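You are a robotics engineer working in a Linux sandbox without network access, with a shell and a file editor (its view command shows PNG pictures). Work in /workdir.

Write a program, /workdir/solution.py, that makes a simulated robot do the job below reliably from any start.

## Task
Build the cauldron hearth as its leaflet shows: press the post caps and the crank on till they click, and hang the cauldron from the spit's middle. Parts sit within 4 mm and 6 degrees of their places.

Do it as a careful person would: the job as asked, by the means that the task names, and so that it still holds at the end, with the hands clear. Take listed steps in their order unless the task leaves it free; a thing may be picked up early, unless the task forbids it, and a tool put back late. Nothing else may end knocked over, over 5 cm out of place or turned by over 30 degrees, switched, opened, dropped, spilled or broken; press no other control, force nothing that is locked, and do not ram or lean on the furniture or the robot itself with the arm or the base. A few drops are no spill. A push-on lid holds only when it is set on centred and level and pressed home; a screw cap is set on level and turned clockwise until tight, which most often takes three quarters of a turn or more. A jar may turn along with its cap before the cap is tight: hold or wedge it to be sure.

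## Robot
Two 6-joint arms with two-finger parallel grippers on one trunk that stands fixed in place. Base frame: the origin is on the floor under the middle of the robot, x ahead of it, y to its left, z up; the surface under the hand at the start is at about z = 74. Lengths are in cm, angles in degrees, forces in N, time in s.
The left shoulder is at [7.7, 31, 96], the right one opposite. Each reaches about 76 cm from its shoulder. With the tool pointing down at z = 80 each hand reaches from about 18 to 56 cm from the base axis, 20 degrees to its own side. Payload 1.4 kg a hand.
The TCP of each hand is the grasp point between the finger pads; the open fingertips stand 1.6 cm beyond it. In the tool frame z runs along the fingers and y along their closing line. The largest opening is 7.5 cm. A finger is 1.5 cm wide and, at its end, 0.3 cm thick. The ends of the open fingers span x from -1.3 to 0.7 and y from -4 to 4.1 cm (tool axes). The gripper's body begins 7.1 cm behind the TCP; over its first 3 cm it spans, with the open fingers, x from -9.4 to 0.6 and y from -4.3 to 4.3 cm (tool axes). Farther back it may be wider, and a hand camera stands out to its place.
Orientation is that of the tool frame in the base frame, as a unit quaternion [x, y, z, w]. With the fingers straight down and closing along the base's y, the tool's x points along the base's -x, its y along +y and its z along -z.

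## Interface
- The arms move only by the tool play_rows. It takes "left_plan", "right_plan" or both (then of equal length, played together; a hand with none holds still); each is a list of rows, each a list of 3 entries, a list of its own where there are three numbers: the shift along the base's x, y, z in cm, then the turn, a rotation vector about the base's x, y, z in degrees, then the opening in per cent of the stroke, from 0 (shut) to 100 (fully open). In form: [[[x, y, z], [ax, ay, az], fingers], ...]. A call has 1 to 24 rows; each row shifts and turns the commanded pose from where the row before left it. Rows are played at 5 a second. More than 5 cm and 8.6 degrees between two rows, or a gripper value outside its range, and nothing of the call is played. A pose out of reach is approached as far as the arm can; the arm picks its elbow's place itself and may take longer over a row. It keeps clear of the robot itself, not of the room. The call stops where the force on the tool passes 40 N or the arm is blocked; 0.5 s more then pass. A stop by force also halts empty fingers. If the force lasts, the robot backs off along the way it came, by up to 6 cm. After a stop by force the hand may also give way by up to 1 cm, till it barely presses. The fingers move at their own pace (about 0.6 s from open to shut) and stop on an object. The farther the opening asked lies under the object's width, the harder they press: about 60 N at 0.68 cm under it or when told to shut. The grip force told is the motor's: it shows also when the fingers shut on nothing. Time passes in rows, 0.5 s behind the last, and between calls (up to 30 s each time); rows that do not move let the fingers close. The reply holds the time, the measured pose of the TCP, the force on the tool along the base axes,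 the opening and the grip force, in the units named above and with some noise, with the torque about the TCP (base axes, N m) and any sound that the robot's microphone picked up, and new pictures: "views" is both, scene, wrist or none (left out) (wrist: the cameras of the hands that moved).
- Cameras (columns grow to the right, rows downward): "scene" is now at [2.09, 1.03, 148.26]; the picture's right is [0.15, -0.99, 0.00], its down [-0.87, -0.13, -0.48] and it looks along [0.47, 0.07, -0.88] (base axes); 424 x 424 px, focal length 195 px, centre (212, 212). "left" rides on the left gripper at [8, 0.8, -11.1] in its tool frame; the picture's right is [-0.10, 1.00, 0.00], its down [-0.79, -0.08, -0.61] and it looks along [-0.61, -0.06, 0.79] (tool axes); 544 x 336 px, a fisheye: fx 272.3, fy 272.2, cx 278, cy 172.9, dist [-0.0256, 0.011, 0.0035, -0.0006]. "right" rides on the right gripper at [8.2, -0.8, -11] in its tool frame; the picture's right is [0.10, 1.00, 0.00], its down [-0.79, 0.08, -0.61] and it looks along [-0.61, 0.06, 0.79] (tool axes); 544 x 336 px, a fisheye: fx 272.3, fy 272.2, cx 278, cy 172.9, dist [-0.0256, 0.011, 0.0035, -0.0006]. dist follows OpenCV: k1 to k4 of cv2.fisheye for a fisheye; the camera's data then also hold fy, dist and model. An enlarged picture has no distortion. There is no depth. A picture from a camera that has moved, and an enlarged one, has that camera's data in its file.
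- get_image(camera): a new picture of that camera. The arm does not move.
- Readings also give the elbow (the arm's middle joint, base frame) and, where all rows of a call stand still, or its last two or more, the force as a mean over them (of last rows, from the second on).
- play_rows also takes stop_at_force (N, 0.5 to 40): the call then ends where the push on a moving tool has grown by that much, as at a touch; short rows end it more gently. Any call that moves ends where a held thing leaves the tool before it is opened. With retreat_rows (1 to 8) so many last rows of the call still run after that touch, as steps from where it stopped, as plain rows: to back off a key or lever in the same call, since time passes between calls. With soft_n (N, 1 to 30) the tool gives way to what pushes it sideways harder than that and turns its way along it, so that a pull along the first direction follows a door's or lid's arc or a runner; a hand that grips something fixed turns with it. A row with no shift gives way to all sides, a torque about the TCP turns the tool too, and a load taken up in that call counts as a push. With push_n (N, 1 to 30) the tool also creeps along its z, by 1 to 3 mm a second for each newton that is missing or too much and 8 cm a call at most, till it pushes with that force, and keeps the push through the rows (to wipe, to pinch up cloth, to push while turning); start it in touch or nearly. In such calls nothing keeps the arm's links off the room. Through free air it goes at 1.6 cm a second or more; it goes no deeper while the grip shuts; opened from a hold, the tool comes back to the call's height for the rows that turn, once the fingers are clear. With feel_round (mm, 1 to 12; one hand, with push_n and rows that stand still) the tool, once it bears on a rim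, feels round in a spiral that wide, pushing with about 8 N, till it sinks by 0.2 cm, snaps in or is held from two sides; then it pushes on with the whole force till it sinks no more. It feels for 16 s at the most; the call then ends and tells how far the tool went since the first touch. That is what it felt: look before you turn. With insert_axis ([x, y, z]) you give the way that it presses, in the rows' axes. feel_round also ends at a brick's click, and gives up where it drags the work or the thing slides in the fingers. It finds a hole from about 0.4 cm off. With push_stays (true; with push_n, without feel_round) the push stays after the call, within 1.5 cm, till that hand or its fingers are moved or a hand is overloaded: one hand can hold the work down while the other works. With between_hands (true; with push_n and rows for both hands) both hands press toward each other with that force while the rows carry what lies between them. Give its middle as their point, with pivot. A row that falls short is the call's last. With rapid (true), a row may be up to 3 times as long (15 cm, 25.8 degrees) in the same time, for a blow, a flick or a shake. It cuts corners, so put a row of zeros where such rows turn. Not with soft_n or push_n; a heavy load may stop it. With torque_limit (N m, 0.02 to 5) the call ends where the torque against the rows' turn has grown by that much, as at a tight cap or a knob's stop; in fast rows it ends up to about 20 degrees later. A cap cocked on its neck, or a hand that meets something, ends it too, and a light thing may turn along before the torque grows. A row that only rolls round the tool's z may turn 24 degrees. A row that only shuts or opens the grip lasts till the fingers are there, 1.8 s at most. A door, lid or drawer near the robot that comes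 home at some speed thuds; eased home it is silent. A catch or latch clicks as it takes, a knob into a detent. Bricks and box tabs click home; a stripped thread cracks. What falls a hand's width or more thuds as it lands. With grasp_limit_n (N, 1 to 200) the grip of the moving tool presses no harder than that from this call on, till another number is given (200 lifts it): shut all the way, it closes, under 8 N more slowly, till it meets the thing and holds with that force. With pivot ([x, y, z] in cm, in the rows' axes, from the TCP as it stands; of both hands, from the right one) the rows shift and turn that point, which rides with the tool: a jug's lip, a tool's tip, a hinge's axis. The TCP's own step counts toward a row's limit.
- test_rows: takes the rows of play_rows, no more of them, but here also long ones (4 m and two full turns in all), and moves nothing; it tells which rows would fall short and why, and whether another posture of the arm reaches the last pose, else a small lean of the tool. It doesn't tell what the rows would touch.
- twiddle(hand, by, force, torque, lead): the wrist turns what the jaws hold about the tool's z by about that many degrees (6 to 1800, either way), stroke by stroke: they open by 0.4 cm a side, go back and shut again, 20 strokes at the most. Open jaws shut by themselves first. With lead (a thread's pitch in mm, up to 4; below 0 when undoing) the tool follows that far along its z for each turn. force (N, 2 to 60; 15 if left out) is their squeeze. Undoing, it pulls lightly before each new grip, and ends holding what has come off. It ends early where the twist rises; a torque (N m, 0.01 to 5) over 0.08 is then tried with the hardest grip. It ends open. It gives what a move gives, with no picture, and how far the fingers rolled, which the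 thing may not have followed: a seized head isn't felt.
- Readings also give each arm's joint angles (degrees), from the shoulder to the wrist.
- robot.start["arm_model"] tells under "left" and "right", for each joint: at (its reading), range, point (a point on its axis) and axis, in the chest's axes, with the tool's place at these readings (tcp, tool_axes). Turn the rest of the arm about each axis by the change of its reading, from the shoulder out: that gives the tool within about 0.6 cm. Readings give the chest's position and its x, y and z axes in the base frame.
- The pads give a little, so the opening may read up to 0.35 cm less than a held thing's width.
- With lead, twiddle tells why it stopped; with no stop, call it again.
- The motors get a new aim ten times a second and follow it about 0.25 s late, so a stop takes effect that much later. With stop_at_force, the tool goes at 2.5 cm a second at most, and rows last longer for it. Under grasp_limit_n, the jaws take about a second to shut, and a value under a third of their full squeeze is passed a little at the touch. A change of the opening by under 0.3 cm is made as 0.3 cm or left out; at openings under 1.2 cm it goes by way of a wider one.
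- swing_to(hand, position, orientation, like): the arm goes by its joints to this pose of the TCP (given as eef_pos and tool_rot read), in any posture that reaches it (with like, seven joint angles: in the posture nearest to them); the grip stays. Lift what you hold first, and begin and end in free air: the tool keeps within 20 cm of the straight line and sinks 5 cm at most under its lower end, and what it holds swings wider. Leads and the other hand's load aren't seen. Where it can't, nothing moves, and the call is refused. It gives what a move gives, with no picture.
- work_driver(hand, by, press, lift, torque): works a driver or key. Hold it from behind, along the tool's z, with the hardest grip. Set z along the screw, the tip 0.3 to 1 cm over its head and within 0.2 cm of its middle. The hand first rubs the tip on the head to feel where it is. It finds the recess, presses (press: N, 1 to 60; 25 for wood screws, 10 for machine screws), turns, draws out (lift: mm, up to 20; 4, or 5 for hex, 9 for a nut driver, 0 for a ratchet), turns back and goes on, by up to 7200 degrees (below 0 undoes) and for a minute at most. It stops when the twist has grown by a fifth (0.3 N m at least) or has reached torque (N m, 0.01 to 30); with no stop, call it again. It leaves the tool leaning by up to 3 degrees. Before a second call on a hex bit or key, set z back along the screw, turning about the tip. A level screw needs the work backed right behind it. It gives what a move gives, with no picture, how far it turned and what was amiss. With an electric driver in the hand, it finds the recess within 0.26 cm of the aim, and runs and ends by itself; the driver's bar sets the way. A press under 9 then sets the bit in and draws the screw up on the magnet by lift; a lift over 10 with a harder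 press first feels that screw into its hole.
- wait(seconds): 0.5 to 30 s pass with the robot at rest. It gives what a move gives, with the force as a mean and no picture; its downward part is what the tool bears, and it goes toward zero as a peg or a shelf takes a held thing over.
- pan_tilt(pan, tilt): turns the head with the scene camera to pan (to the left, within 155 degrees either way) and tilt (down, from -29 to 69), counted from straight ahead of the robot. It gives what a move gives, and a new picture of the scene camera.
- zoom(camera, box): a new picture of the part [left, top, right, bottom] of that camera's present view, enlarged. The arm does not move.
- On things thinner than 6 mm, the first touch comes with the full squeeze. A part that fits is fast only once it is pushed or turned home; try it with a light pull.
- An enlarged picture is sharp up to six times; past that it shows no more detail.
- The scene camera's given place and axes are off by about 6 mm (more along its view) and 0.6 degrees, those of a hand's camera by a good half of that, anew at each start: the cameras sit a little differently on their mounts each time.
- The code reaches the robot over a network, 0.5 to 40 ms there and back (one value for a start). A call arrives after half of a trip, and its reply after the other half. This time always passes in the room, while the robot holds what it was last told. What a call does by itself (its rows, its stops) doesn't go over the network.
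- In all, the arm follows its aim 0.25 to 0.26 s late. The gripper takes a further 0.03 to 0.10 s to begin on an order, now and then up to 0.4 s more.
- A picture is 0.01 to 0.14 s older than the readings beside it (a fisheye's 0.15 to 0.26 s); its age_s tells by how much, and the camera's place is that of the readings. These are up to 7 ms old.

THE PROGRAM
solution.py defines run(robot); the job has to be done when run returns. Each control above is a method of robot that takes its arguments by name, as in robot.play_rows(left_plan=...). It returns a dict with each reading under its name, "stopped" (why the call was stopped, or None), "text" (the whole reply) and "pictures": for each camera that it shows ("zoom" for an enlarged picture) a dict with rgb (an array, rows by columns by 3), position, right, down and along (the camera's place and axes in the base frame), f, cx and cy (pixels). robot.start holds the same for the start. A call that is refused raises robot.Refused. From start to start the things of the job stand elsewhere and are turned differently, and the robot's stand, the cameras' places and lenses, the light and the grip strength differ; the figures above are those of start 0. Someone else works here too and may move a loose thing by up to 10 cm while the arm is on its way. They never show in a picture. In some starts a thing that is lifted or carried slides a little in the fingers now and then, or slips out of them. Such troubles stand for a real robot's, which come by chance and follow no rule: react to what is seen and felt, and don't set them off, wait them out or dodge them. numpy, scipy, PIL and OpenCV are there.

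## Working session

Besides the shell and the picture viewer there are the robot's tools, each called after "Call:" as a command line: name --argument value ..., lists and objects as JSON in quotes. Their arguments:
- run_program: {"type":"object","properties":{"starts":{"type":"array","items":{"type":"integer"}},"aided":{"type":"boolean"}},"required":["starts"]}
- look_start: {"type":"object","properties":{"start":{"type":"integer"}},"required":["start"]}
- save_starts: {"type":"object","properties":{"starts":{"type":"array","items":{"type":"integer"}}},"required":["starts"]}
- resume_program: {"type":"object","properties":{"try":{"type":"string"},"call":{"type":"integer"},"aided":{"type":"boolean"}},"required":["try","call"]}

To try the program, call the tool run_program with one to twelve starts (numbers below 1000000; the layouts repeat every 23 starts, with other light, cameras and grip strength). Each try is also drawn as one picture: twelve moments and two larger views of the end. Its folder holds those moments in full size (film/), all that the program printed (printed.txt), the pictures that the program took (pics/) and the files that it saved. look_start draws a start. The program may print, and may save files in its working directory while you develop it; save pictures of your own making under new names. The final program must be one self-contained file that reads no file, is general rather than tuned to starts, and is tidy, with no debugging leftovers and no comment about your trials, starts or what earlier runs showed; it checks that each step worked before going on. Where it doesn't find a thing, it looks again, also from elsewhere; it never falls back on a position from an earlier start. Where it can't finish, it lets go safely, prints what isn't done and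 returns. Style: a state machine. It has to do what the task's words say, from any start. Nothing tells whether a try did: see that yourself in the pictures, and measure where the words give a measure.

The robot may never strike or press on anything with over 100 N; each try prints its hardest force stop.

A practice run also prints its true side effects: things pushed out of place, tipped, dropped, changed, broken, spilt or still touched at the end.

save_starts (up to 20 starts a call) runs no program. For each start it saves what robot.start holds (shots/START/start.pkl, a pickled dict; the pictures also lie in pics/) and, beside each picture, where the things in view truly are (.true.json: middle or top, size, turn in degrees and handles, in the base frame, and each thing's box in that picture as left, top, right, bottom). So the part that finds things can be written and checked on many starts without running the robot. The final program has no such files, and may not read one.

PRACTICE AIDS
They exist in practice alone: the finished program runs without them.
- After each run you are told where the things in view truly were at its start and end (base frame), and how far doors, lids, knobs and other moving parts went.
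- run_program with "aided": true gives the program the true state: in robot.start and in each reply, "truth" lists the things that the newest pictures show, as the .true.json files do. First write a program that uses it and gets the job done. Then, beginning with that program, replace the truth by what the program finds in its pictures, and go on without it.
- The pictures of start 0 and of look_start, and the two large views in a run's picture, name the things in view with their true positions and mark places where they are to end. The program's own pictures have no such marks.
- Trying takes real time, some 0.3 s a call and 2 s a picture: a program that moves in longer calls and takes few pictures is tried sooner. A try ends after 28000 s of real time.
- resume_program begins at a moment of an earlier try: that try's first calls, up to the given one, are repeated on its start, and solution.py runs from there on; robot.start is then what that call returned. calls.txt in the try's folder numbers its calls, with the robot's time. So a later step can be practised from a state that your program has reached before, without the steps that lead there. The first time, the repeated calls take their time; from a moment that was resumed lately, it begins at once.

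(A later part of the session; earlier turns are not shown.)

```bash
cd /workdir && wc -l src/*.py && cat dev.sh && cat src/80_job.py
```

```text
    11 src/00_head.py
   263 src/10_geometry.py
   283 src/20_vision.py
    95 src/25_colour.py
   225 src/30_kit.py
   249 src/35_world.py
   162 src/40_kinematics.py
    53 src/45_hand.py
   133 src/50_space.py
   132 src/55_grips.py
   315 src/60_arm.py
   214 src/65_seats.py
    70 src/68_plan.py
   120 src/70_search.py
   424 src/80_job.py
  2749 total
#!/bin/bash
# dev.sh "python dict items"  [extra.py]
cd /workdir; (cat src/*.py lab/dev.py $2; echo "CFG=dict($1)") > solution.py; python3 -m py_compile solution.py
# ---------------------------------------------------------------- the job

SQUEEZE, LEAN, MOST_SETBACKS = 45, 14, 8


class Job:
    """The state machine: each state is a method that returns the next one."""

    def __init__(self, robot):
        self.world = World(make_kinds())
        self.arms = [Arm(robot, self.world, name) for name in ("left", "right")]
        self.arms[0].other, self.arms[1].other = self.arms[::-1]
        self.finder = Finder(robot, self.world, self.arms)
        self.seats = make_seats(self.world)
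        self.seat, self.arm = self.seats[0], self.arms[0]
        self.part = self.anchor = self.passing = self.clearing = None
        self.barred, self.tries = [], 0

    def run(self, state):
        while state:
            try:
                state = state()
            except Setback as setback:
                print("setback:", setback)
                self.seat.setbacks += 1
                state = self.recover if self.seat.setbacks < MOST_SETBACKS + 4 else self.report

    # -- taking stock

    def survey(self):
        if not self.finder.survey():
            raise Setback("the slab isn't to be found")
        return self.calibrate

    def calibrate(self):
        for arm in self.arms:
            arm.other.park()
            if not arm.calibrate():
                raise Setback(f"the {arm.name} hand doesn't see the slab")
        self.finder.surveyed = True
        return self.inspect

    def inspect(self):
        loose = [part for part in self.world.parts if not part.sure]
        for part in sorted(loose, key=lambda p: (not p.found, p.middle[1])):
            self.finder.find(part)
        return self.choose

    def choose(self):
        empty = [seat for seat in self.seats if not seat.part]
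        if not empty:
            return self.review
        self.seat = empty[0]
        spare = [p for p in self.world.parts if p.kind is self.seat.kind and not p.seat]
        self.part = min(spare, key=lambda p: (not p.found, np.linalg.norm(p.middle - self.seat.T[:3, 3])))
        if not self.part.sure and not self.finder.find(self.part):
            raise Setback(f"the {self.part.kind.name} isn't to be found")
        placed = self.seat.holds(self.part) and (self.seat.clicked or not self.seat.clicks)
        return self.check if placed else self.pick

    # -- taking a part

    def close_in(self, arm, part, grips, k, twin):
        """Go to a part, watching it, and shut the fingers on it."""
        grip, width = grips.poses[k, twin], grips.widths[k]
        arm.open(width + TAKE_SLACK)
        arm.travel(part.T @ grip @ shift(0, 0, -grips.stand_offs[k]))
        arm.sight([part], guesses=part.kind.spun(part.T))
        arm.grip = (width, grips.stand_offs[k])
        arm.glide(part.T @ grip @ shift(0, 0, -grips.stand_offs[k]), part.T @ grip @ shift(0, 0, -2))
        arm.sight([part])
        arm.settle(part.T @ grip @ shift(0, 0, -1.5), within=0.15)
        arm.settle(part.T @ grip, within=0.2, stop_at_force=10)
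        arm.open(0, grasp_limit_n=SQUEEZE)
        arm.play([], 3)
        if arm.is_empty() or arm.width > width + 0.3:
            part.sure = False
            raise Setback(f"the fingers missed the {part.kind.name}")

    def take(self, arm, grips, k, twin):
        """Grip the part; the fingers have drawn it into line with them."""
        part, grip = self.part, grips.poses[k, twin]
        self.close_in(arm, part, grips, k, twin)
        miss = twist(inverse(arm.hand.T) @ part.T @ grip, pose()) * (1, 0, 1, 0, 1, 0)
        part.parent, part.local = arm.hand, nudge(pose(), miss) @ inverse(grip)
        part.doubt = about(spread((0.15, 0.08, 0.15), 2), part.local[:3, 3])
        arm.other.held, arm.held, self.arm, self.tries = None, part, arm, 0
        self.world.clicked = False

    def let_go(self, arm):
        """Open a hand that has closed in on something, and draw it back."""
        if arm.grip:
            width, stand_off = arm.grip
            arm.relax()
            if arm.held:
                arm.held.attach(self.world.slab)
                arm.held.doubt = spread(0.15, min(2.5, 8 / arm.held.shape.radius))
            arm.held = None
            arm.open(max(width + LEAVE_SLACK, arm.width + 0.4))
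            arm.grip = None
            arm.glide(arm.hand.T @ shift(0, 0, -stand_off), step=0.7)

    def pick(self):
        part, seat = self.part, self.seat
        plan = plan_pick(self.arms, part, seat, self.barred, False)
        if plan is None and all(np.isinf(pick_costs(arm, part).min()) for arm in self.arms):
            self.clearing = plan_clearing(self.arms, part)
            if self.clearing:
                return self.clear_away
        plan = plan or plan_pick(self.arms, part, seat, self.barred, True)
        if plan is None:
            part.sure = False
            raise Setback(f"no grip suits the {part.kind.name}")
        arm, k, twin = plan
        arm.other.park()
        self.barred.append(part.T @ part.kind.grips.poses[k, twin])
        self.take(arm, part.kind.grips, k, twin)
        if seat.has_entered(part) and not isinstance(seat, HookSeat):
            return self.steady if isinstance(seat, CrankSeat) else self.push
        arm.lift()
        return self.carry

    def clear_away(self):
        """Take up a part that keeps the hands from the one whose turn it is."""
        self.part, arm, k, twin = self.clearing
        self.seat.setbacks += 1
        arm.other.park()
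        self.take(arm, self.part.kind.grips, k, twin)
        self.tries = 2
        arm.lift()
        return self.set_down

    def present_grip(self):
        return Grips(self.part.kind, inverse(self.part.local)[None], np.array(self.arm.grip[:1]), np.zeros(1))

    def carry(self):
        arm, seat = self.arm, self.seat
        arm.sight([self.part], guesses=self.part.kind.spun(self.part.T))
        grips = self.present_grip()
        (cost,), (turned,), (twin,) = seat.costs(grips, Space(arm, alone=True, lenient=True))
        if cost > PASSING_COST + 8:
            takes = self.part.kind.grips
            costs = seat.costs(takes, Space(arm.other, [self.part], alone=True))[0] + takes.drawbacks
            self.passing = Handover(arm, grips, np.zeros(1), arm.other, takes, costs)
            if self.passing.cost + PASSING_COST < cost:
                return self.hand_over
            if np.isinf(cost):
                self.tries += 2
                raise Setback(f"the {self.part.kind.name} can't be put on as it is held")
        seat.turn = turned
        arm.other.park()
        arm.travel(seat.course()[-1] @ grips.poses[0, twin])
        return {HookSeat: self.hang, CrankSeat: self.steady}.get(type(seat), self.insert)

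    def hand_over(self):
        giver, passing = self.arm, self.passing
        giver.travel(passing.offer)
        giver.sight([self.part])
        self.part.doubt = spread(0.3, 1.5)
        self.take(giver.other, passing.takes, *passing.take)
        self.let_go(giver)
        giver.park()
        return self.carry

    def steady(self):
        """The free hand takes the spit by its knob, pointing along it as nearly as it can."""
        arm, (spit,), way = self.arm.other, self.seat.bases, self.seat.way
        grips = spit.kind.grips_at([((0, 0, 9.75), EY, 1.6, 0)])
        cost = grips.costs(Space(arm, [spit]), [spit.T], TAKE_SLACK) + grips.drawbacks[:, None]
        cost += 6 * (spit.T @ grips.poses)[..., :3, 2] @ way
        if np.isinf(cost.min()):
            raise Setback("the spit's knob is out of reach")
        self.close_in(arm, spit, grips, *np.unravel_index(cost.argmin(), cost.shape))
        self.anchor = arm.hand.T
        return self.push if self.seat.has_entered(self.part) else self.insert

    # -- putting it on

    def aim(self, short, low=None, back=0.0):
        """The hand's pose that has the part so far short of its seat, perhaps leaning toward low and set back."""
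        T = self.part.kind.nearest(self.seat.short(short), self.part.T)
        if low is not None:
            tip = carry(T, self.seat.tip)
            T = pose(turn(np.cross(low, self.seat.way), LEAN), tip - back * low) @ shift(-tip) @ T
        return T @ inverse(self.part.local)

    @property
    def tip(self):
        """The point of the part that meets the seat first, in the tool frame."""
        return carry(inverse(self.arm.hand.T) @ self.part.kind.nearest(self.part.T, self.seat.T), self.seat.tip)

    def left_to_go(self):
        return float(self.seat.miss(self.part)[0])

    def engaged(self):
        return self.left_to_go() < self.seat.entry - self.seat.give

    def sight_seat(self):
        point, bases = self.seat.watch()[0], self.seat.bases
        near = [p for p in self.world.parts if p.seat and p not in bases and np.linalg.norm(p.middle - point) < 4]
        self.arm.sight([self.part] + bases + near, point)

    def lows(self):
        """The sides toward which the part can lean at the opening, the best first."""
        lows = self.seat.lows @ self.seat.T[:3, :3].T
        if not len(lows):
            return []
        hands = np.array([self.aim(self.seat.depth - 0.2, low) for low in lows])
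        cost = Space(self.arm, alone=True).cost(hands, self.arm.width, 0.3)
        cost -= 2 * np.abs(unit(lows) @ self.arm.hand.T[:3, 1])
        return [lows[i] for i in np.argsort(cost) if np.isfinite(cost[i])]

    def insert(self):
        """Find the opening; later attempts allow for the camera's having misjudged its distance."""
        arm, seat = self.arm, self.seat
        self.sight_seat()
        lows = self.lows()[:3] or [None]
        for attempt, depth_error in enumerate((0, 0, 0.15, -0.15, 0.3, -0.3)):
            low = lows[attempt % len(lows)]
            arm.glide(self.aim(seat.depth + 1.3, low, 1))
            sight_line = unit(seat.watch()[0] - carry(arm.hand.T, arm.calibration.mount[:3, 3]))
            aside = shift(depth_error * np.cross(seat.way, np.cross(sight_line, seat.way)))
            for short in (0.7, 0.4):
                self.sight_seat()
                arm.settle(aside @ self.aim(seat.depth + short, low, 1), self.tip, 0.06 if low is None else 0.1, seat.way)
            if low is None:
                self.slip_in(aside, 40 * attempt)
            else:
                self.lean_in(low)
            if self.engaged():
                return self.push
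            arm.relax()
            arm.glide(shift(-seat.way) @ arm.hand.T)
            self.sight_seat()
        raise Setback(f"the {self.part.kind.name} doesn't go in")

    def slip_in(self, aside, phase):
        """Go straight in; if the part is held up, rub it to and fro."""
        arm, way = self.arm, self.seat.way
        inside = aside @ self.aim(max(self.seat.depth - 0.7, 0) - self.seat.give)
        arm.bear(self.tip, (inside, 0.5 * way, 5 + int(5 * self.seat.give)))
        sides = circle(2.0, 0, 5, phase=phase)[[0, 2, 4, 1, 3]] @ turn_onto(EZ, way).T
        for side in [0 * way, *sides]:
            if not self.engaged():
                arm.bear(self.tip, (inside, way + side, 2), (inside, way, 2))

    def lean_in(self, low):
        """Dip the low edge into the opening, slide it up to the wall and stand the part upright."""
        arm, seat, way = self.arm, self.seat, self.seat.way
        side, across = unit(low), unit(np.cross(way, low))
        leaning, upright = self.aim(seat.depth, low), self.aim(seat.depth - 0.3)
        arm.bear(self.tip, (self.aim(seat.depth, low, 1), 0, 2), (self.aim(seat.depth, low, 1), 2.5 * way, 2))
        arm.bear(self.tip, *[(leaning, 2.5 * way + push * side + rub * across, 2)
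                             for push, rub in ((1.5, 0), (2.5, 1), (3, -1), (3, 1), (3, -1), (3, 0))])
        arm.bear(self.tip, (upright, 3.5 * way + 1.5 * side, 8), (self.aim(seat.depth - 0.7), 2.5 * way, 3))

    def push(self):
        """Take the part down to its seat."""
        arm, seat = self.arm, self.seat
        while self.left_to_go() > 0.6 - seat.give:
            before = self.left_to_go()
            arm.bear(self.tip, (self.aim(before - 0.5), 0.5 * seat.push * seat.way, 3))
            if before - self.left_to_go() < 0.15:
                break
        if not seat.give:
            arm.bear(self.tip, (self.aim(max(self.left_to_go() - 0.6, 0)), 0, 3))
            self.sight_seat()
        if isinstance(seat, LogSeat):
            arm.settle(self.aim(0.1), self.tip, 0.08, seat.way)
            return self.release
        home = self.aim(max(self.left_to_go() - 0.6, -seat.give))
        arm.bear(self.tip, (home, 0, 2), (home, seat.push * seat.way, 2))
        if seat.give:
            arm.bear(self.tip, (self.aim(min(self.left_to_go() + 0.5, max(self.left_to_go(), 0))), 0, 3))
        return self.press if seat.clicks else self.release

    def press(self):
        """Push harder and harder till the part clicks, then ease off."""
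        arm, seat = self.arm, self.seat
        force, most = 2, min(arm.chain.strength(arm.q, seat.T[:3, 3], seat.way), HARDEST_PUSH)
        while force < most and not self.world.clicked:
            force = min(force + 2, most)
            self.bear_on(force, force + 1)
        seat.presses += 1
        seat.clicked |= self.world.clicked
        for force in np.arange(force - 2, -3, -3):
            self.bear_on(max(force, 0), max(force - 1, 0))
        return self.release

    def bear_on(self, force, against):
        """Push the part along its way; a hand on the spit's knob pushes against it."""
        arm, other, way = self.arm, self.arm.other, self.seat.way
        arm.bear(self.tip, (self.aim(self.left_to_go()), force * way, 2))
        if other.grip:
            yielded = way * (twist(other.hand.T, self.anchor)[:3] @ way)
            other.bear((0, 0, 0.6), (shift(yielded) @ self.anchor, -against * way - EZ, 2))

    def swing(self):
        """Turn the crank, which is on, till it hangs down."""
        arm, part, grips = self.arm, self.part, self.part.kind.grips
        space = Space(arm, [part])
        for share in (1, 0.5, 0.25):
            arc = self.seat.arc(part, share)
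            cost = np.maximum(grips.costs(space, arc, TAKE_SLACK), grips.costs(space, arc[-1:], LEAVE_SLACK))[:, 0]
            if np.isfinite(cost.min()):
                self.take(arm, grips, (cost + np.abs(grips.drawbacks - 1)).argmin(), 0)
                self.sight_seat()
                arm.glide(*[T @ inverse(part.local) for T in self.seat.arc(part, share)[1:]], step=0.6)
                return self.release
        raise Setback("the crank can't be turned")

    def hang(self):
        """Let the cauldron down beside the spit, and bring its hook round it."""
        for k in range(len(self.seat.COURSE) - 2, -1, -1):
            self.arm.glide(self.seat.course()[k] @ inverse(self.part.local), step=0.6, stop_at_force=12)
            self.sight_seat()
        self.arm.settle(self.seat.course()[0] @ inverse(self.part.local), self.tip, 0.12, self.seat.T[:3, 0])
        return self.release

    def release(self):
        self.let_go(self.arm)
        if self.arm.other.grip:
            self.let_go(self.arm.other)
            self.arm.other.park()
        return self.check

    def check(self):
        seat, part = self.seat, self.part
        near = np.linalg.norm(self.arm.hand.T[:3, 3] - part.middle) < 15
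        if not self.finder.confirm(seat, part, 0.3, self.arm if near else None):
            seat.clicked = False
            raise Setback(f"the {part.kind.name} doesn't sit right")
        if seat.clicks and not seat.clicked and seat.presses < 3:
            raise Setback(f"the {part.kind.name} hasn't clicked")
        if isinstance(seat, CrankSeat):
            seat.turn, seat.clicked = 0, True
            if seat.miss(part)[2] > 3.5 and seat.swings < 6:
                seat.swings += 1
                return self.swing
        seat.rest(part)
        seat.part, part.seat, self.barred = part, seat, []
        return self.choose

    # -- setbacks and the end

    def recover(self):
        """After a setback, get the hands free of the work and see what is left to go on with."""
        arm, part, seat = self.arm, self.part, self.seat
        self.tries += 1
        while arm.effort.any() or arm.other.effort.any():
            max(self.arms, key=lambda a: np.linalg.norm(a.effort)).relax(4)
        if arm.held:
            arm.play([], 3)
            if arm.is_empty():
                part.attach(self.world.slab)
                part.found = part.sure = False
                arm.held = None
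        if arm.held and (seat.clicked or seat.clicks and self.world.clicked):
            seat.clicked = True
            return self.release
        self.let_go(arm.other)
        if not arm.held:
            self.let_go(arm)
            if not self.finder.surveyed:
                return self.survey if seat.setbacks < 3 else self.finish
            return self.choose if seat.setbacks < MOST_SETBACKS else self.finish
        arm.relax()
        short, beside, _ = seat.miss(part)
        if isinstance(seat, HookSeat):
            course = seat.course()
            k = np.argmin([part.kind.apart(T, part.T) for T in course])
            if part.kind.apart(course[k], part.T) < 1.5:
                arm.glide(*[T @ inverse(part.local) for T in course[k:]], step=0.5)
        elif short < seat.depth + 1 and beside < 1:
            arm.glide(shift((short - seat.depth - 1.5) * seat.way) @ arm.hand.T, step=0.4, stop_at_force=15)
        return self.carry if self.tries < 2 and seat.setbacks < MOST_SETBACKS else self.set_down

    def set_down(self):
        """Lay the held part on a free spot, to take it anew or to leave it there."""
        arm, part = self.arm, self.part
        arm.sight([part])
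        T = plan_set_down(arm, next(seat for seat in self.seats if seat.kind is part.kind and not seat.part))
        if T is None:
            raise Setback(f"there is no room to set the {part.kind.name} down")
        lying = T @ part.local
        arm.other.park()
        arm.travel(shift(0, 0, 3) @ T)
        arm.sight([part])
        T = lying @ inverse(part.local)
        arm.glide(shift(0, 0, 0.5) @ T)
        arm.bear(carry(part.local, part.shape.centre), (T, -1.5 * EZ, 4))
        self.let_go(arm)
        part.found, part.sure = True, False
        return self.choose if self.seat.setbacks < MOST_SETBACKS else self.finish

    def review(self):
        """Look once more at every part that bears no other; one that has left its place has to be put on again."""
        bases = [base for seat in self.seats for base in seat.bases]
        for self.seat in self.seats:
            seat, part = self.seat, self.seat.part
            if part not in bases:
                seat.part = part.seat = None
                if not self.finder.confirm(seat, part, 0.4):
                    seat.clicked = False
                    raise Setback(f"the {part.kind.name} has left its place")
                if seat.miss(part)[2] > 5 and isinstance(seat, CrankSeat):
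                    raise Setback("the crank has turned")
                seat.rest(part)
                seat.part, part.seat = part, seat
        return self.finish

    def finish(self):
        for arm in self.arms:
            arm.park()
        return self.report

    def report(self):
        undone = [seat.kind.name for seat in self.seats if not seat.part]
        print("not done: " + ", ".join(undone) if undone else "the hearth is built")


def run(robot):
    job = Job(robot)
    job.run(job.survey)
```

```bash
cd /workdir && cat src/60_arm.py src/68_plan.py
```

```text
# ---------------------------------------------------------------- the arms

class Setback(Exception):
    """A step went wrong; the job takes stock and tries again."""


def camera_pose(picture):
    axes = np.c_[picture["right"], picture["down"], picture["along"]]
    return pose(Rotation.from_matrix(axes).as_matrix(), picture["position"])


# Where a camera looks, in the tool frame, to see past the fingers; and the ways the hand may be turned for it.
PAST_FINGERS = unit((-0.33, 0, 0.94))
GLANCES = np.array([aim(yaw, pitch, roll) for yaw in range(-140, 141, 20) for pitch in range(-15, 61, 15)
                    for roll in range(-30, 31, 15)])

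# How far a part may slide in the fingers from one look to the next.
SLIDE = spread((0.1, 0.03, 0.1), (0.6, 1.5, 0.6))
# The share of what the last look told about the hand that the next one has to confirm.
FORGETTING = 0.35


class Arm:
    """One arm: where its hand truly is, what it has been told, and what it holds."""

    def __init__(self, robot, world, name):
        self.robot, self.world, self.name = robot, world, name
        self.side = 1 if name == "left" else -1
        self.chain = Chain(self.side)
        self.lens = {key: robot.start["pictures"][name][key] for key in ("f", "cx", "cy")}
        self.frame_size = np.array(np.shape(robot.start["pictures"][name]["rgb"])[1::-1])
        self.command = self.tool(robot.start)
        mount = inverse(self.command) @ camera_pose(robot.start["pictures"][name])
        self.calibration = Calibration(self.chain, mount)
        self.bias, self.opening = pose(), STROKE
        self.sag, self.heading = np.zeros((2, 6))
        self.effort, self.contact = np.zeros((2, 3))
        self.held = self.other = self.grip = None
        self.read(robot.start)
        self.goal = self.q

    def tool(self, reply):
        return pose(Rotation.from_quat(reply[self.name + "_tool_rot"]).as_matrix(), reply[self.name + "_eef_pos"])

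    def read(self, reply):
        self.reading, self.width = self.tool(reply), reply[self.name + "_width"]
        self.force = np.array(reply.get(self.name + "_mean force", reply[self.name + "_ft_force"]))
        self.q = self.chain.inverse(self.reading)
        self.hand = Frame(self.bias @ self.calibration.truth(self.q))
        if self.held:
            self.held.parent = self.hand

    def is_empty(self):
        """Whether the fingers have shut farther than what they were to grip would let them."""
        return self.width < max(self.grip[0] - 0.6, 0.15)

    def holds_well(self):
        """Whether the held part is as thick as the fingers stand open, some way in from the edges of their pads."""
        x, y, z = carry(self.held.local, self.held.shape.dots).T
        y = y[(z < 1.45) & (x < 0.55) & (x > z - 2)]
        return len(y) > 0 and np.ptp(y) > self.width - 0.25

    def dots(self):
        links, sizes = arm_balls(self.chain, self.q[None])
        return ball_dots(np.r_[links[0], hand_centres(self.hand.T[None], self.width)[0]], np.r_[sizes, BALLS[:, 3]])

    def load(self):
        return carry(self.held.local, self.held.shape.dots[::6]) if self.held else None

    def screens(self, margin):
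        half = self.width / 2 + 0.1
        return [Frame(shift(0, y, 0), self.hand, shape, margin) for y, shape in zip((half, -half, 0), PIECES)]

    # -- moving

    def play(self, commands, rest=2, **options):
        """Play commanded poses and some rows at rest."""
        rows, percent = [], float(np.clip(100 * self.opening / STROKE, 0, 100))
        for T in list(commands) + [None] * rest:
            x = np.zeros(6) if T is None else twist(T, self.command)
            self.command = nudge(self.command, x)
            n = int(max(np.linalg.norm(x[:3]) / 4.8, np.degrees(np.linalg.norm(x[3:])) / 8.3)) + 1
            rows += [[(x[:3] / n).tolist(), np.degrees(x[3:] / n).tolist(), percent]] * n
        for chunk in np.array_split(np.arange(len(rows)), (len(rows) + 23) // 24):
            reply = self.robot.play_rows(**{self.name + "_plan": [rows[i] for i in chunk]}, **options)
            self.read(reply)
            self.world.clicked |= "snap" in reply["text"] or "click" in reply["text"]
            if reply["stopped"] or "out of reach" in reply["text"]:
                self.start_afresh()
                raise Setback(reply["stopped"] or f"the {self.name} arm fell short")

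    def start_afresh(self):
        """The robot has dropped part of what it was told: go on from where the arm is."""
        self.command, self.goal, self.effort = self.chain.forward(self.q + self.sag), self.q, np.zeros(3)

    def at_ease(self):
        """Learn each joint's sag from how it has followed its command, now that nothing touches the hand."""
        cm, degrees = gap(self.chain.forward(self.goal), self.reading)
        if cm > 2 or degrees > 5:
            self.start_afresh()
        self.sag = np.clip(self.sag + 0.6 * (self.goal - self.q), -2, 2)
        self.goal, self.effort = self.q, np.zeros(3)

    def order(self, q, torques=0.0):
        """The command that takes the joints on to a posture, against their friction, if nothing is in the way."""
        if leeway(q) < -3:
            self.goal = self.q
            raise Setback("a pose is out of reach")
        self.heading = np.clip(self.heading + (q - self.goal) / 0.15, -1, 1)
        self.goal = q
        return self.chain.forward(q + self.sag + self.heading * DRAG + torques * GIVE)

    def line(self, poses, step):
        """Commands along straight lines through true poses."""
        commands = []
        for T in poses:
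            start = self.bias @ self.calibration.truth(self.goal)
            x = twist(T, start)
            n = int(max(np.linalg.norm(x[:3]), np.degrees(np.linalg.norm(x[3:])) / 2.5) / step) + 1
            way = np.array([nudge(start, x * k / n) for k in range(1, n + 1)])
            commands += map(self.order, self.calibration.posture(inverse(self.bias) @ way))
        return commands

    def glide(self, *poses, step=1.0, **options):
        """Move straight through free air."""
        self.play(self.line(poses, step), 3, **options)
        self.at_ease()

    def settle(self, T, point=(0, 0, 0), within=0.06, way=np.zeros(3), **options):
        """Glide to a pose, and again till a point of the tool is close enough to its place; less so along a way."""
        for _ in range(5):
            self.glide(T, step=0.6, **options)
            miss = carry(self.hand.T, point) - carry(T, point)
            if np.linalg.norm(miss - 0.7 * way * (miss @ way)) < within:
                break

    def bear(self, point, *stages):
        """Work in touch. Each stage is a pose to aim at, the force with which a point of the tool
        is to bear on what it meets there, and the rows to take for it."""
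        commands, start, effort = [], self.bias @ self.calibration.truth(self.goal), self.effort
        for T, force, rows in stages:
            for k in np.arange(1, rows + 1) / rows:
                q = self.calibration.posture(inverse(self.bias) @ nudge(start, k * twist(T, start)))
                commands.append(self.order(q, self.chain.torques(q, carry(T, point), (1 - k) * effort + k * force)))
            start, effort = T, force * np.ones(3)
        self.effort, self.contact = effort, point
        self.play(commands, 3)

    def relax(self, by=np.inf):
        """Stay, and bear so many newtons less on whatever the hand meets."""
        force = np.linalg.norm(self.effort)
        self.bear(self.contact, (self.hand.T, unit(self.effort) * max(force - by, 0), 1 + int(min(force, by) / 4)))

    def travel(self, T, margin=2.0):
        """Go to a pose round whatever is in the way."""
        goal, space = self.calibration.posture(T), Space(self, floor=self.world.headroom())
        path = None
        for room in (margin, margin / 2) if leeway(goal) > -1 else ():
            path = space.route(goal, room) if path is None else path
        if path is None:
            raise Setback("no way leads there")
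        self.bias = pose()
        self.play([self.order(q) for q in path])
        self.at_ease()

    def lift(self):
        """Raise the hand a little; tells whether what it holds has come free."""
        T = shift(0, 0, 3) @ self.hand.T
        self.glide(T, step=0.6, stop_at_force=20)
        return gap(T, self.hand.T)[0] < 2

    def park(self, margin=2.5):
        T = pose(aim(20 * self.side), (26, 42 * self.side, 101))
        if gap(T, self.hand.T)[0] > 4:
            self.travel(T, margin)

    def open(self, width, **options):
        self.opening = min(width, STROKE)
        self.play([], 4, **options)

    # -- looking

    def look(self, point, radius):
        """An enlarged picture of what lies within a radius of a point."""
        camera = Frame(self.calibration.mount, self.hand)
        x, y, z = d = carry(inverse(camera.T), point)
        f, off_axis = self.lens["f"], max(np.hypot(x, y), 1e-6)
        centre = np.array([self.lens["cx"], self.lens["cy"]]) + f * np.arctan2(off_axis, z) * d[:2] / off_axis
        half = int(np.clip(f * np.arctan2(radius, np.linalg.norm(d)), 50, 160))
        left, top = np.clip(centre, half, self.frame_size - half).astype(int) - half
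        box = [int(v) for v in (left, top, left + 2 * half, top + 2 * half)]
        picture = self.robot.zoom(camera=self.name, box=box)["pictures"]["zoom"]
        view = View(self.name, picture, camera, self.screens(0.1) + self.other.screens(0.4))
        view.doubt = self.calibration.doubt(self.q)
        return view

    def viewpoints(self, point, distances, margin, but=()):
        """Poses from which the camera sees a point, the camera's places, and what speaks against each."""
        eye = self.calibration.mount[:3, 3]
        T = np.vstack([pose(GLANCES, point - GLANCES @ (eye + d * PAST_FINGERS)) for d in distances])
        space, eyes = Space(self, alone=True, floor=self.world.headroom()), carry(T, eye)
        cost = space.cost(T, self.width, margin, self.load())
        live = np.isfinite(cost)
        cost[live] += 12 * Space(self, but, alone=True).screened(eyes[live], point, 1.5)
        cost[live] += np.abs(self.calibration.posture(T[live]) - self.q).max(1) / 100
        return T, eyes, cost + np.repeat(distances, len(GLANCES)) / 4

    def refine(self, views, parts):
        """Fit the hand and some parts to views just taken; gives the support of the slab and of each part."""
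        view, things, bodies = views[0], self.world.things(), [self.world.slab] + parts
        self.hand.T = nudge(self.hand.T, FORGETTING * twist(self.calibration.truth(self.q), self.hand.T))
        free = [Free(self.hand, view.doubt)] + [Free(part, part.doubt) for part in parts]
        fits = []
        for shifted in (bodies, parts, []):
            farthest = 0
            for body, variable in zip(bodies, free):
                variable.reset()
                edges = Edges(view, body, things)
                if body in shifted and len(edges) > 25:
                    pixels = best_shift([edges], 0.5 * view.f / np.linalg.norm(edges.world.mean(0) - view.camera.T[:3, 3]))
                    take_shift([edges], pixels, variable)
                    farthest = max(farthest, np.linalg.norm(pixels))
            edges = fit([(v, body) for body in bodies for v in views], free, things, (12, 8, 5, 3, 3))
            backing = [support([e for e in edges if e.body is body]) for body in bodies]
            worth = sum(backing) + backing[1] - 0.002 * sum(variable.surprise() for variable in free)
            fits.append((worth, backing, [(variable.frame.local, variable.covariance) for variable in free]))
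            if farthest < 6:
                break
        _, backing, ((self.hand.local, _), *found) = max(fits, key=lambda f: f[0])
        self.bias = self.hand.T @ inverse(self.calibration.truth(self.q))
        for part, (part.local, covariance) in zip(parts, found):
            part.doubt = covariance + (about(SLIDE, part.local[:3, 3]) if part is self.held else spread(0.05, 0.3))
        return backing

    def refit(self, views, part, guesses, doubt):
        """Fit a part from each of several guesses at its pose and keep the best; gives its support.

        A pose counts less if little of the part would show in it, or if it is turned far from the first guess."""
        things, fits = self.world.things(), []
        for part.T in guesses:
            free = Free(part, doubt)
            edges = [Edges(views[-1], part, things)]
            take_shift(edges, best_shift(edges, 27), free)
            edges = fit([(view, part) for view in views], [free], things, (12, 8, 5, 3), 150)
            fits.append((support(edges), sum(len(e) * e.step for e in edges), gap(part.T, guesses[0])[1],
                         part.local, free.covariance + spread(0.1, 1)))
        enough = max(f[1] for f in fits) / 2 + 1
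        backing, _, _, part.local, part.doubt = max(fits, key=lambda f: f[0] * min(f[1] / enough, 1) - f[2] / 2500)
        return backing

    def regain(self, views, before):
        """Find the held part again after it has slid or swung far in the fingers; gives its support."""
        pad, down = shift(0, 0, 0.7), unit(-self.hand.T[2, :3] * (1, 0, 1))
        moves = [(degrees, outward * EZ) for degrees in (0, 7, -7, *range(15, 350, 15)) for outward in (0, 0.7)]
        moves += [(degrees, drop * down) for degrees in (0, 10, -10) for drop in (0.6, 1.2, 1.8, 2.4)]
        guesses = [self.hand.T @ pad @ pose(turn(EY, degrees), move) @ inverse(pad) @ before for degrees, move in moves]
        return self.refit(views, self.held, guesses, about(spread((0.4, 0.05, 0.4), (3, 6, 3)), before[:3, 3]))

    def measure(self, views, parts, guesses=()):
        """Settle where some parts are, and the hand that sees them; tells whether the first of them is there."""
        part, before = parts[0], parts[0].local
        if len(guesses) > 1:
            self.refit(views, part, guesses, part.doubt)
        backing = self.refine(views, parts)[1]
        if backing < 0.63 and part is self.held:
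            backing = self.regain(views, before)
        for seated in parts:
            if seated.seat:
                seated.seat.rest(seated)
        part.sure = backing > 0.45
        return part.sure

    def sees(self, parts, point=None, guesses=()):
        """Look at a part, and at a point if that is away from it; tells whether it is about where it is thought to be."""
        part = parts[0]
        views = [self.look(part.middle, part.shape.radius + 1.5)]
        if point is not None and np.linalg.norm(point - part.middle) + part.shape.radius > 5:
            views.insert(0, self.look(point, 3.5))
        return self.measure(views, parts, guesses)

    def sight(self, parts, point=None, guesses=()):
        if not self.sees(parts, point, guesses):
            raise Setback(f"the {parts[0].kind.name} isn't where it was")

    def calibrate(self):
        """Look at the slab from many postures and learn how the readings differ from the truth."""
        slab, calibration = self.world.slab, self.calibration
        for attempt in range(16):
            known = len(calibration.views)
            if known == 10:
                break
            margin = 5.0 if known < 2 else 3.0
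            T, eyes, cost = self.viewpoints(slab.T[:3, 3], [self.world.rng.uniform(22, 28) + 3 * (known < 2)], margin)
            cost[(eyes - slab.T[:3, 3])[:, 2] < 15] = np.inf
            choice = self.world.rng.permutation(np.flatnonzero(cost < cost.min() + (0.3 if known < 2 else 2.5)))[:60]
            postures = calibration.posture(T[choice])
            news = [calibration.novelty(q) - np.abs(q - self.q).max() / 150 for q in postures]
            self.travel(T[choice[np.argmax(news)]], margin - 1)
            view = self.look(slab.T[:3, 3], 12)
            given, best = view.camera.T, (0.6, None, None)
            for roll in (0, -3, 3) if known < 3 else (0,):
                camera = view.camera = Frame(given)
                free = Free(camera, spread(1, 4))
                camera.T = given @ pose(turn(EZ, roll))
                for reach in (60 if known < 5 else 20, 9):
                    edges = [Edges(view, slab, [])]
                    take_shift(edges, best_shift(edges, reach), free)
                edges = fit([(view, slab)], [free], self.world.things(), (12, 9, 7, 5, 3, 2), 600)
                best = max(best, (support(edges), camera.T, free.covariance), key=lambda b: b[0])
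            if best[1] is not None:
                calibration.learn(self.q, best[1], best[2] / 2)
                self.hand = Frame(calibration.truth(self.q))
        return len(calibration.views) > 5


def pick_costs(arm, part, lenient=False, but=()):
    """What speaks against each grip and twin for lifting a part from where it lies."""
    grips, lift = part.kind.grips, [shift(0, 0, h) @ part.T for h in (0, 1.5, 3)]
    space = Space(arm, [part, *but], alone=True, lenient=lenient)
    return grips.costs(space, lift, TAKE_SLACK) + grips.drawbacks[:, None]


def plan_pick(arms, part, seat, barred, lenient):
    """The arm, the grip and its twin with which a part is best taken to its seat; None if there are none.

    On its way the part may be passed to the other hand, or set down and taken anew.
    barred are the hand poses that have been tried in vain."""
    grips, picks, places, plans = part.kind.grips, {}, {}, []
    for arm in arms:
        picks[arm] = pick_costs(arm, part, lenient)
        for T in barred:
            picks[arm] += 4 * (np.abs(part.T @ grips.poses - T).max((2, 3)) < 0.6)
        places[arm] = seat.costs(grips, Space(arm, [part], alone=True, lenient=lenient))[0]
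    anew = min(cost.min() for cost in places.values()) + SET_DOWN_COST * (1 + len(barred)) + grips.lay_costs
    for arm in arms:
        total = picks[arm].min(1) + np.minimum(places[arm], anew)
        plans.append((total.min(), arm, total.argmin()))
    for arm in arms:
        if picks[arm].min() + places[arm.other].min() + PASSING_COST < min(plan[0] for plan in plans):
            passing = Handover(arm, grips, picks[arm].min(1), arm.other, grips, places[arm.other] + grips.drawbacks)
            plans.append((passing.cost + PASSING_COST, arm, passing.give))
    cost, arm, k = min(plans, key=lambda plan: plan[0])
    return (arm, k, picks[arm][k].argmin()) if np.isfinite(cost) else None


def plan_clearing(arms, part):
    """A loose part that keeps the hands from another one, and the arm, grip and twin to take it away with; or None."""
    tree, plans = cKDTree(carry(part.T, part.shape.dots)), [(np.inf, None)]
    for other in arms[0].world.parts:
        distance = tree.query(carry(other.T, other.shape.dots))[0].min()
        if other.found and other is not part and not other.seat and distance < 8:
            afterward = min(SET_DOWN_COST + distance, *(pick_costs(arm, part, but=[other]).min() for arm in arms))
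            for arm in arms:
                cost = pick_costs(arm, other) + other.kind.grips.lay_costs[:, None]
                plans.append((afterward + cost.min(), (other, arm, *np.unravel_index(cost.argmin(), cost.shape))))
    return min(plans, key=lambda plan: plan[0])[1]


def plan_set_down(arm, seat):
    """The pose in which a hand best lays its part on the board, to be taken to a seat later; None if there is none."""
    part, world, rng = arm.held, arm.world, arm.world.rng
    kind, held, space = part.kind, part.local, Space(arm, alone=True)
    ups = kind.rests[rng.integers(len(kind.rests), size=4000)]
    twins = kind.twins[rng.integers(len(kind.twins), size=len(ups))]
    R = np.array([turn(EZ, rng.uniform(0, 360)) @ turn_onto(up, EZ) for up in ups]) @ twins
    spots = carry(world.slab.T, rng.uniform((-15, -30, 0), (9, 30, 0), (len(R), 3)))
    poses = pose(R, world.drop(kind, R, spots - R @ kind.shape.centre)[0])
    dots = carry(poses, kind.shape.dots[::len(kind.shape.dots) // 40])
    x, y, _ = np.moveaxis(carry(inverse(world.slab.T), dots), -1, 0)
    inside = np.min([np.minimum(v - low, high - v) for v, (low, high) in zip((x, y), BOARD_EDGES)], (0, 2))
    room = clearance(space.tree, dots, np.zeros(dots.shape[1]), 6.0)
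    free = (inside > 1) & (room > 1.2) & (world.level(dots).max(1) < SLAB_TOP + BOARD_Z + 0.1)
    poses, hands = poses[free], poses[free] @ inverse(held)
    cost = space.cost(hands, arm.width + LEAVE_SLACK, -0.05) - 0.5 * room[free]
    cost += 2 * (carry(poses, kind.shape.centre)[:, 2] - SLAB_TOP)
    cost += space.cost(hands @ shift(0, 0, -arm.grip[1]), arm.width + LEAVE_SLACK, 0.7)
    choice = sample(cost, 24)
    places = {a: seat.costs(kind.grips, Space(a, [part], alone=True, lenient=True))[0] for a in (arm, arm.other)}
    for i in choice:
        part.T = poses[i]
        cost[i] += min(PASSING_COST + 20, *((pick_costs(a, part).min(1) + place).min() for a, place in places.items()))
    part.local = held
    return hands[choice[cost[choice].argmin()]] if len(choice) else None
```

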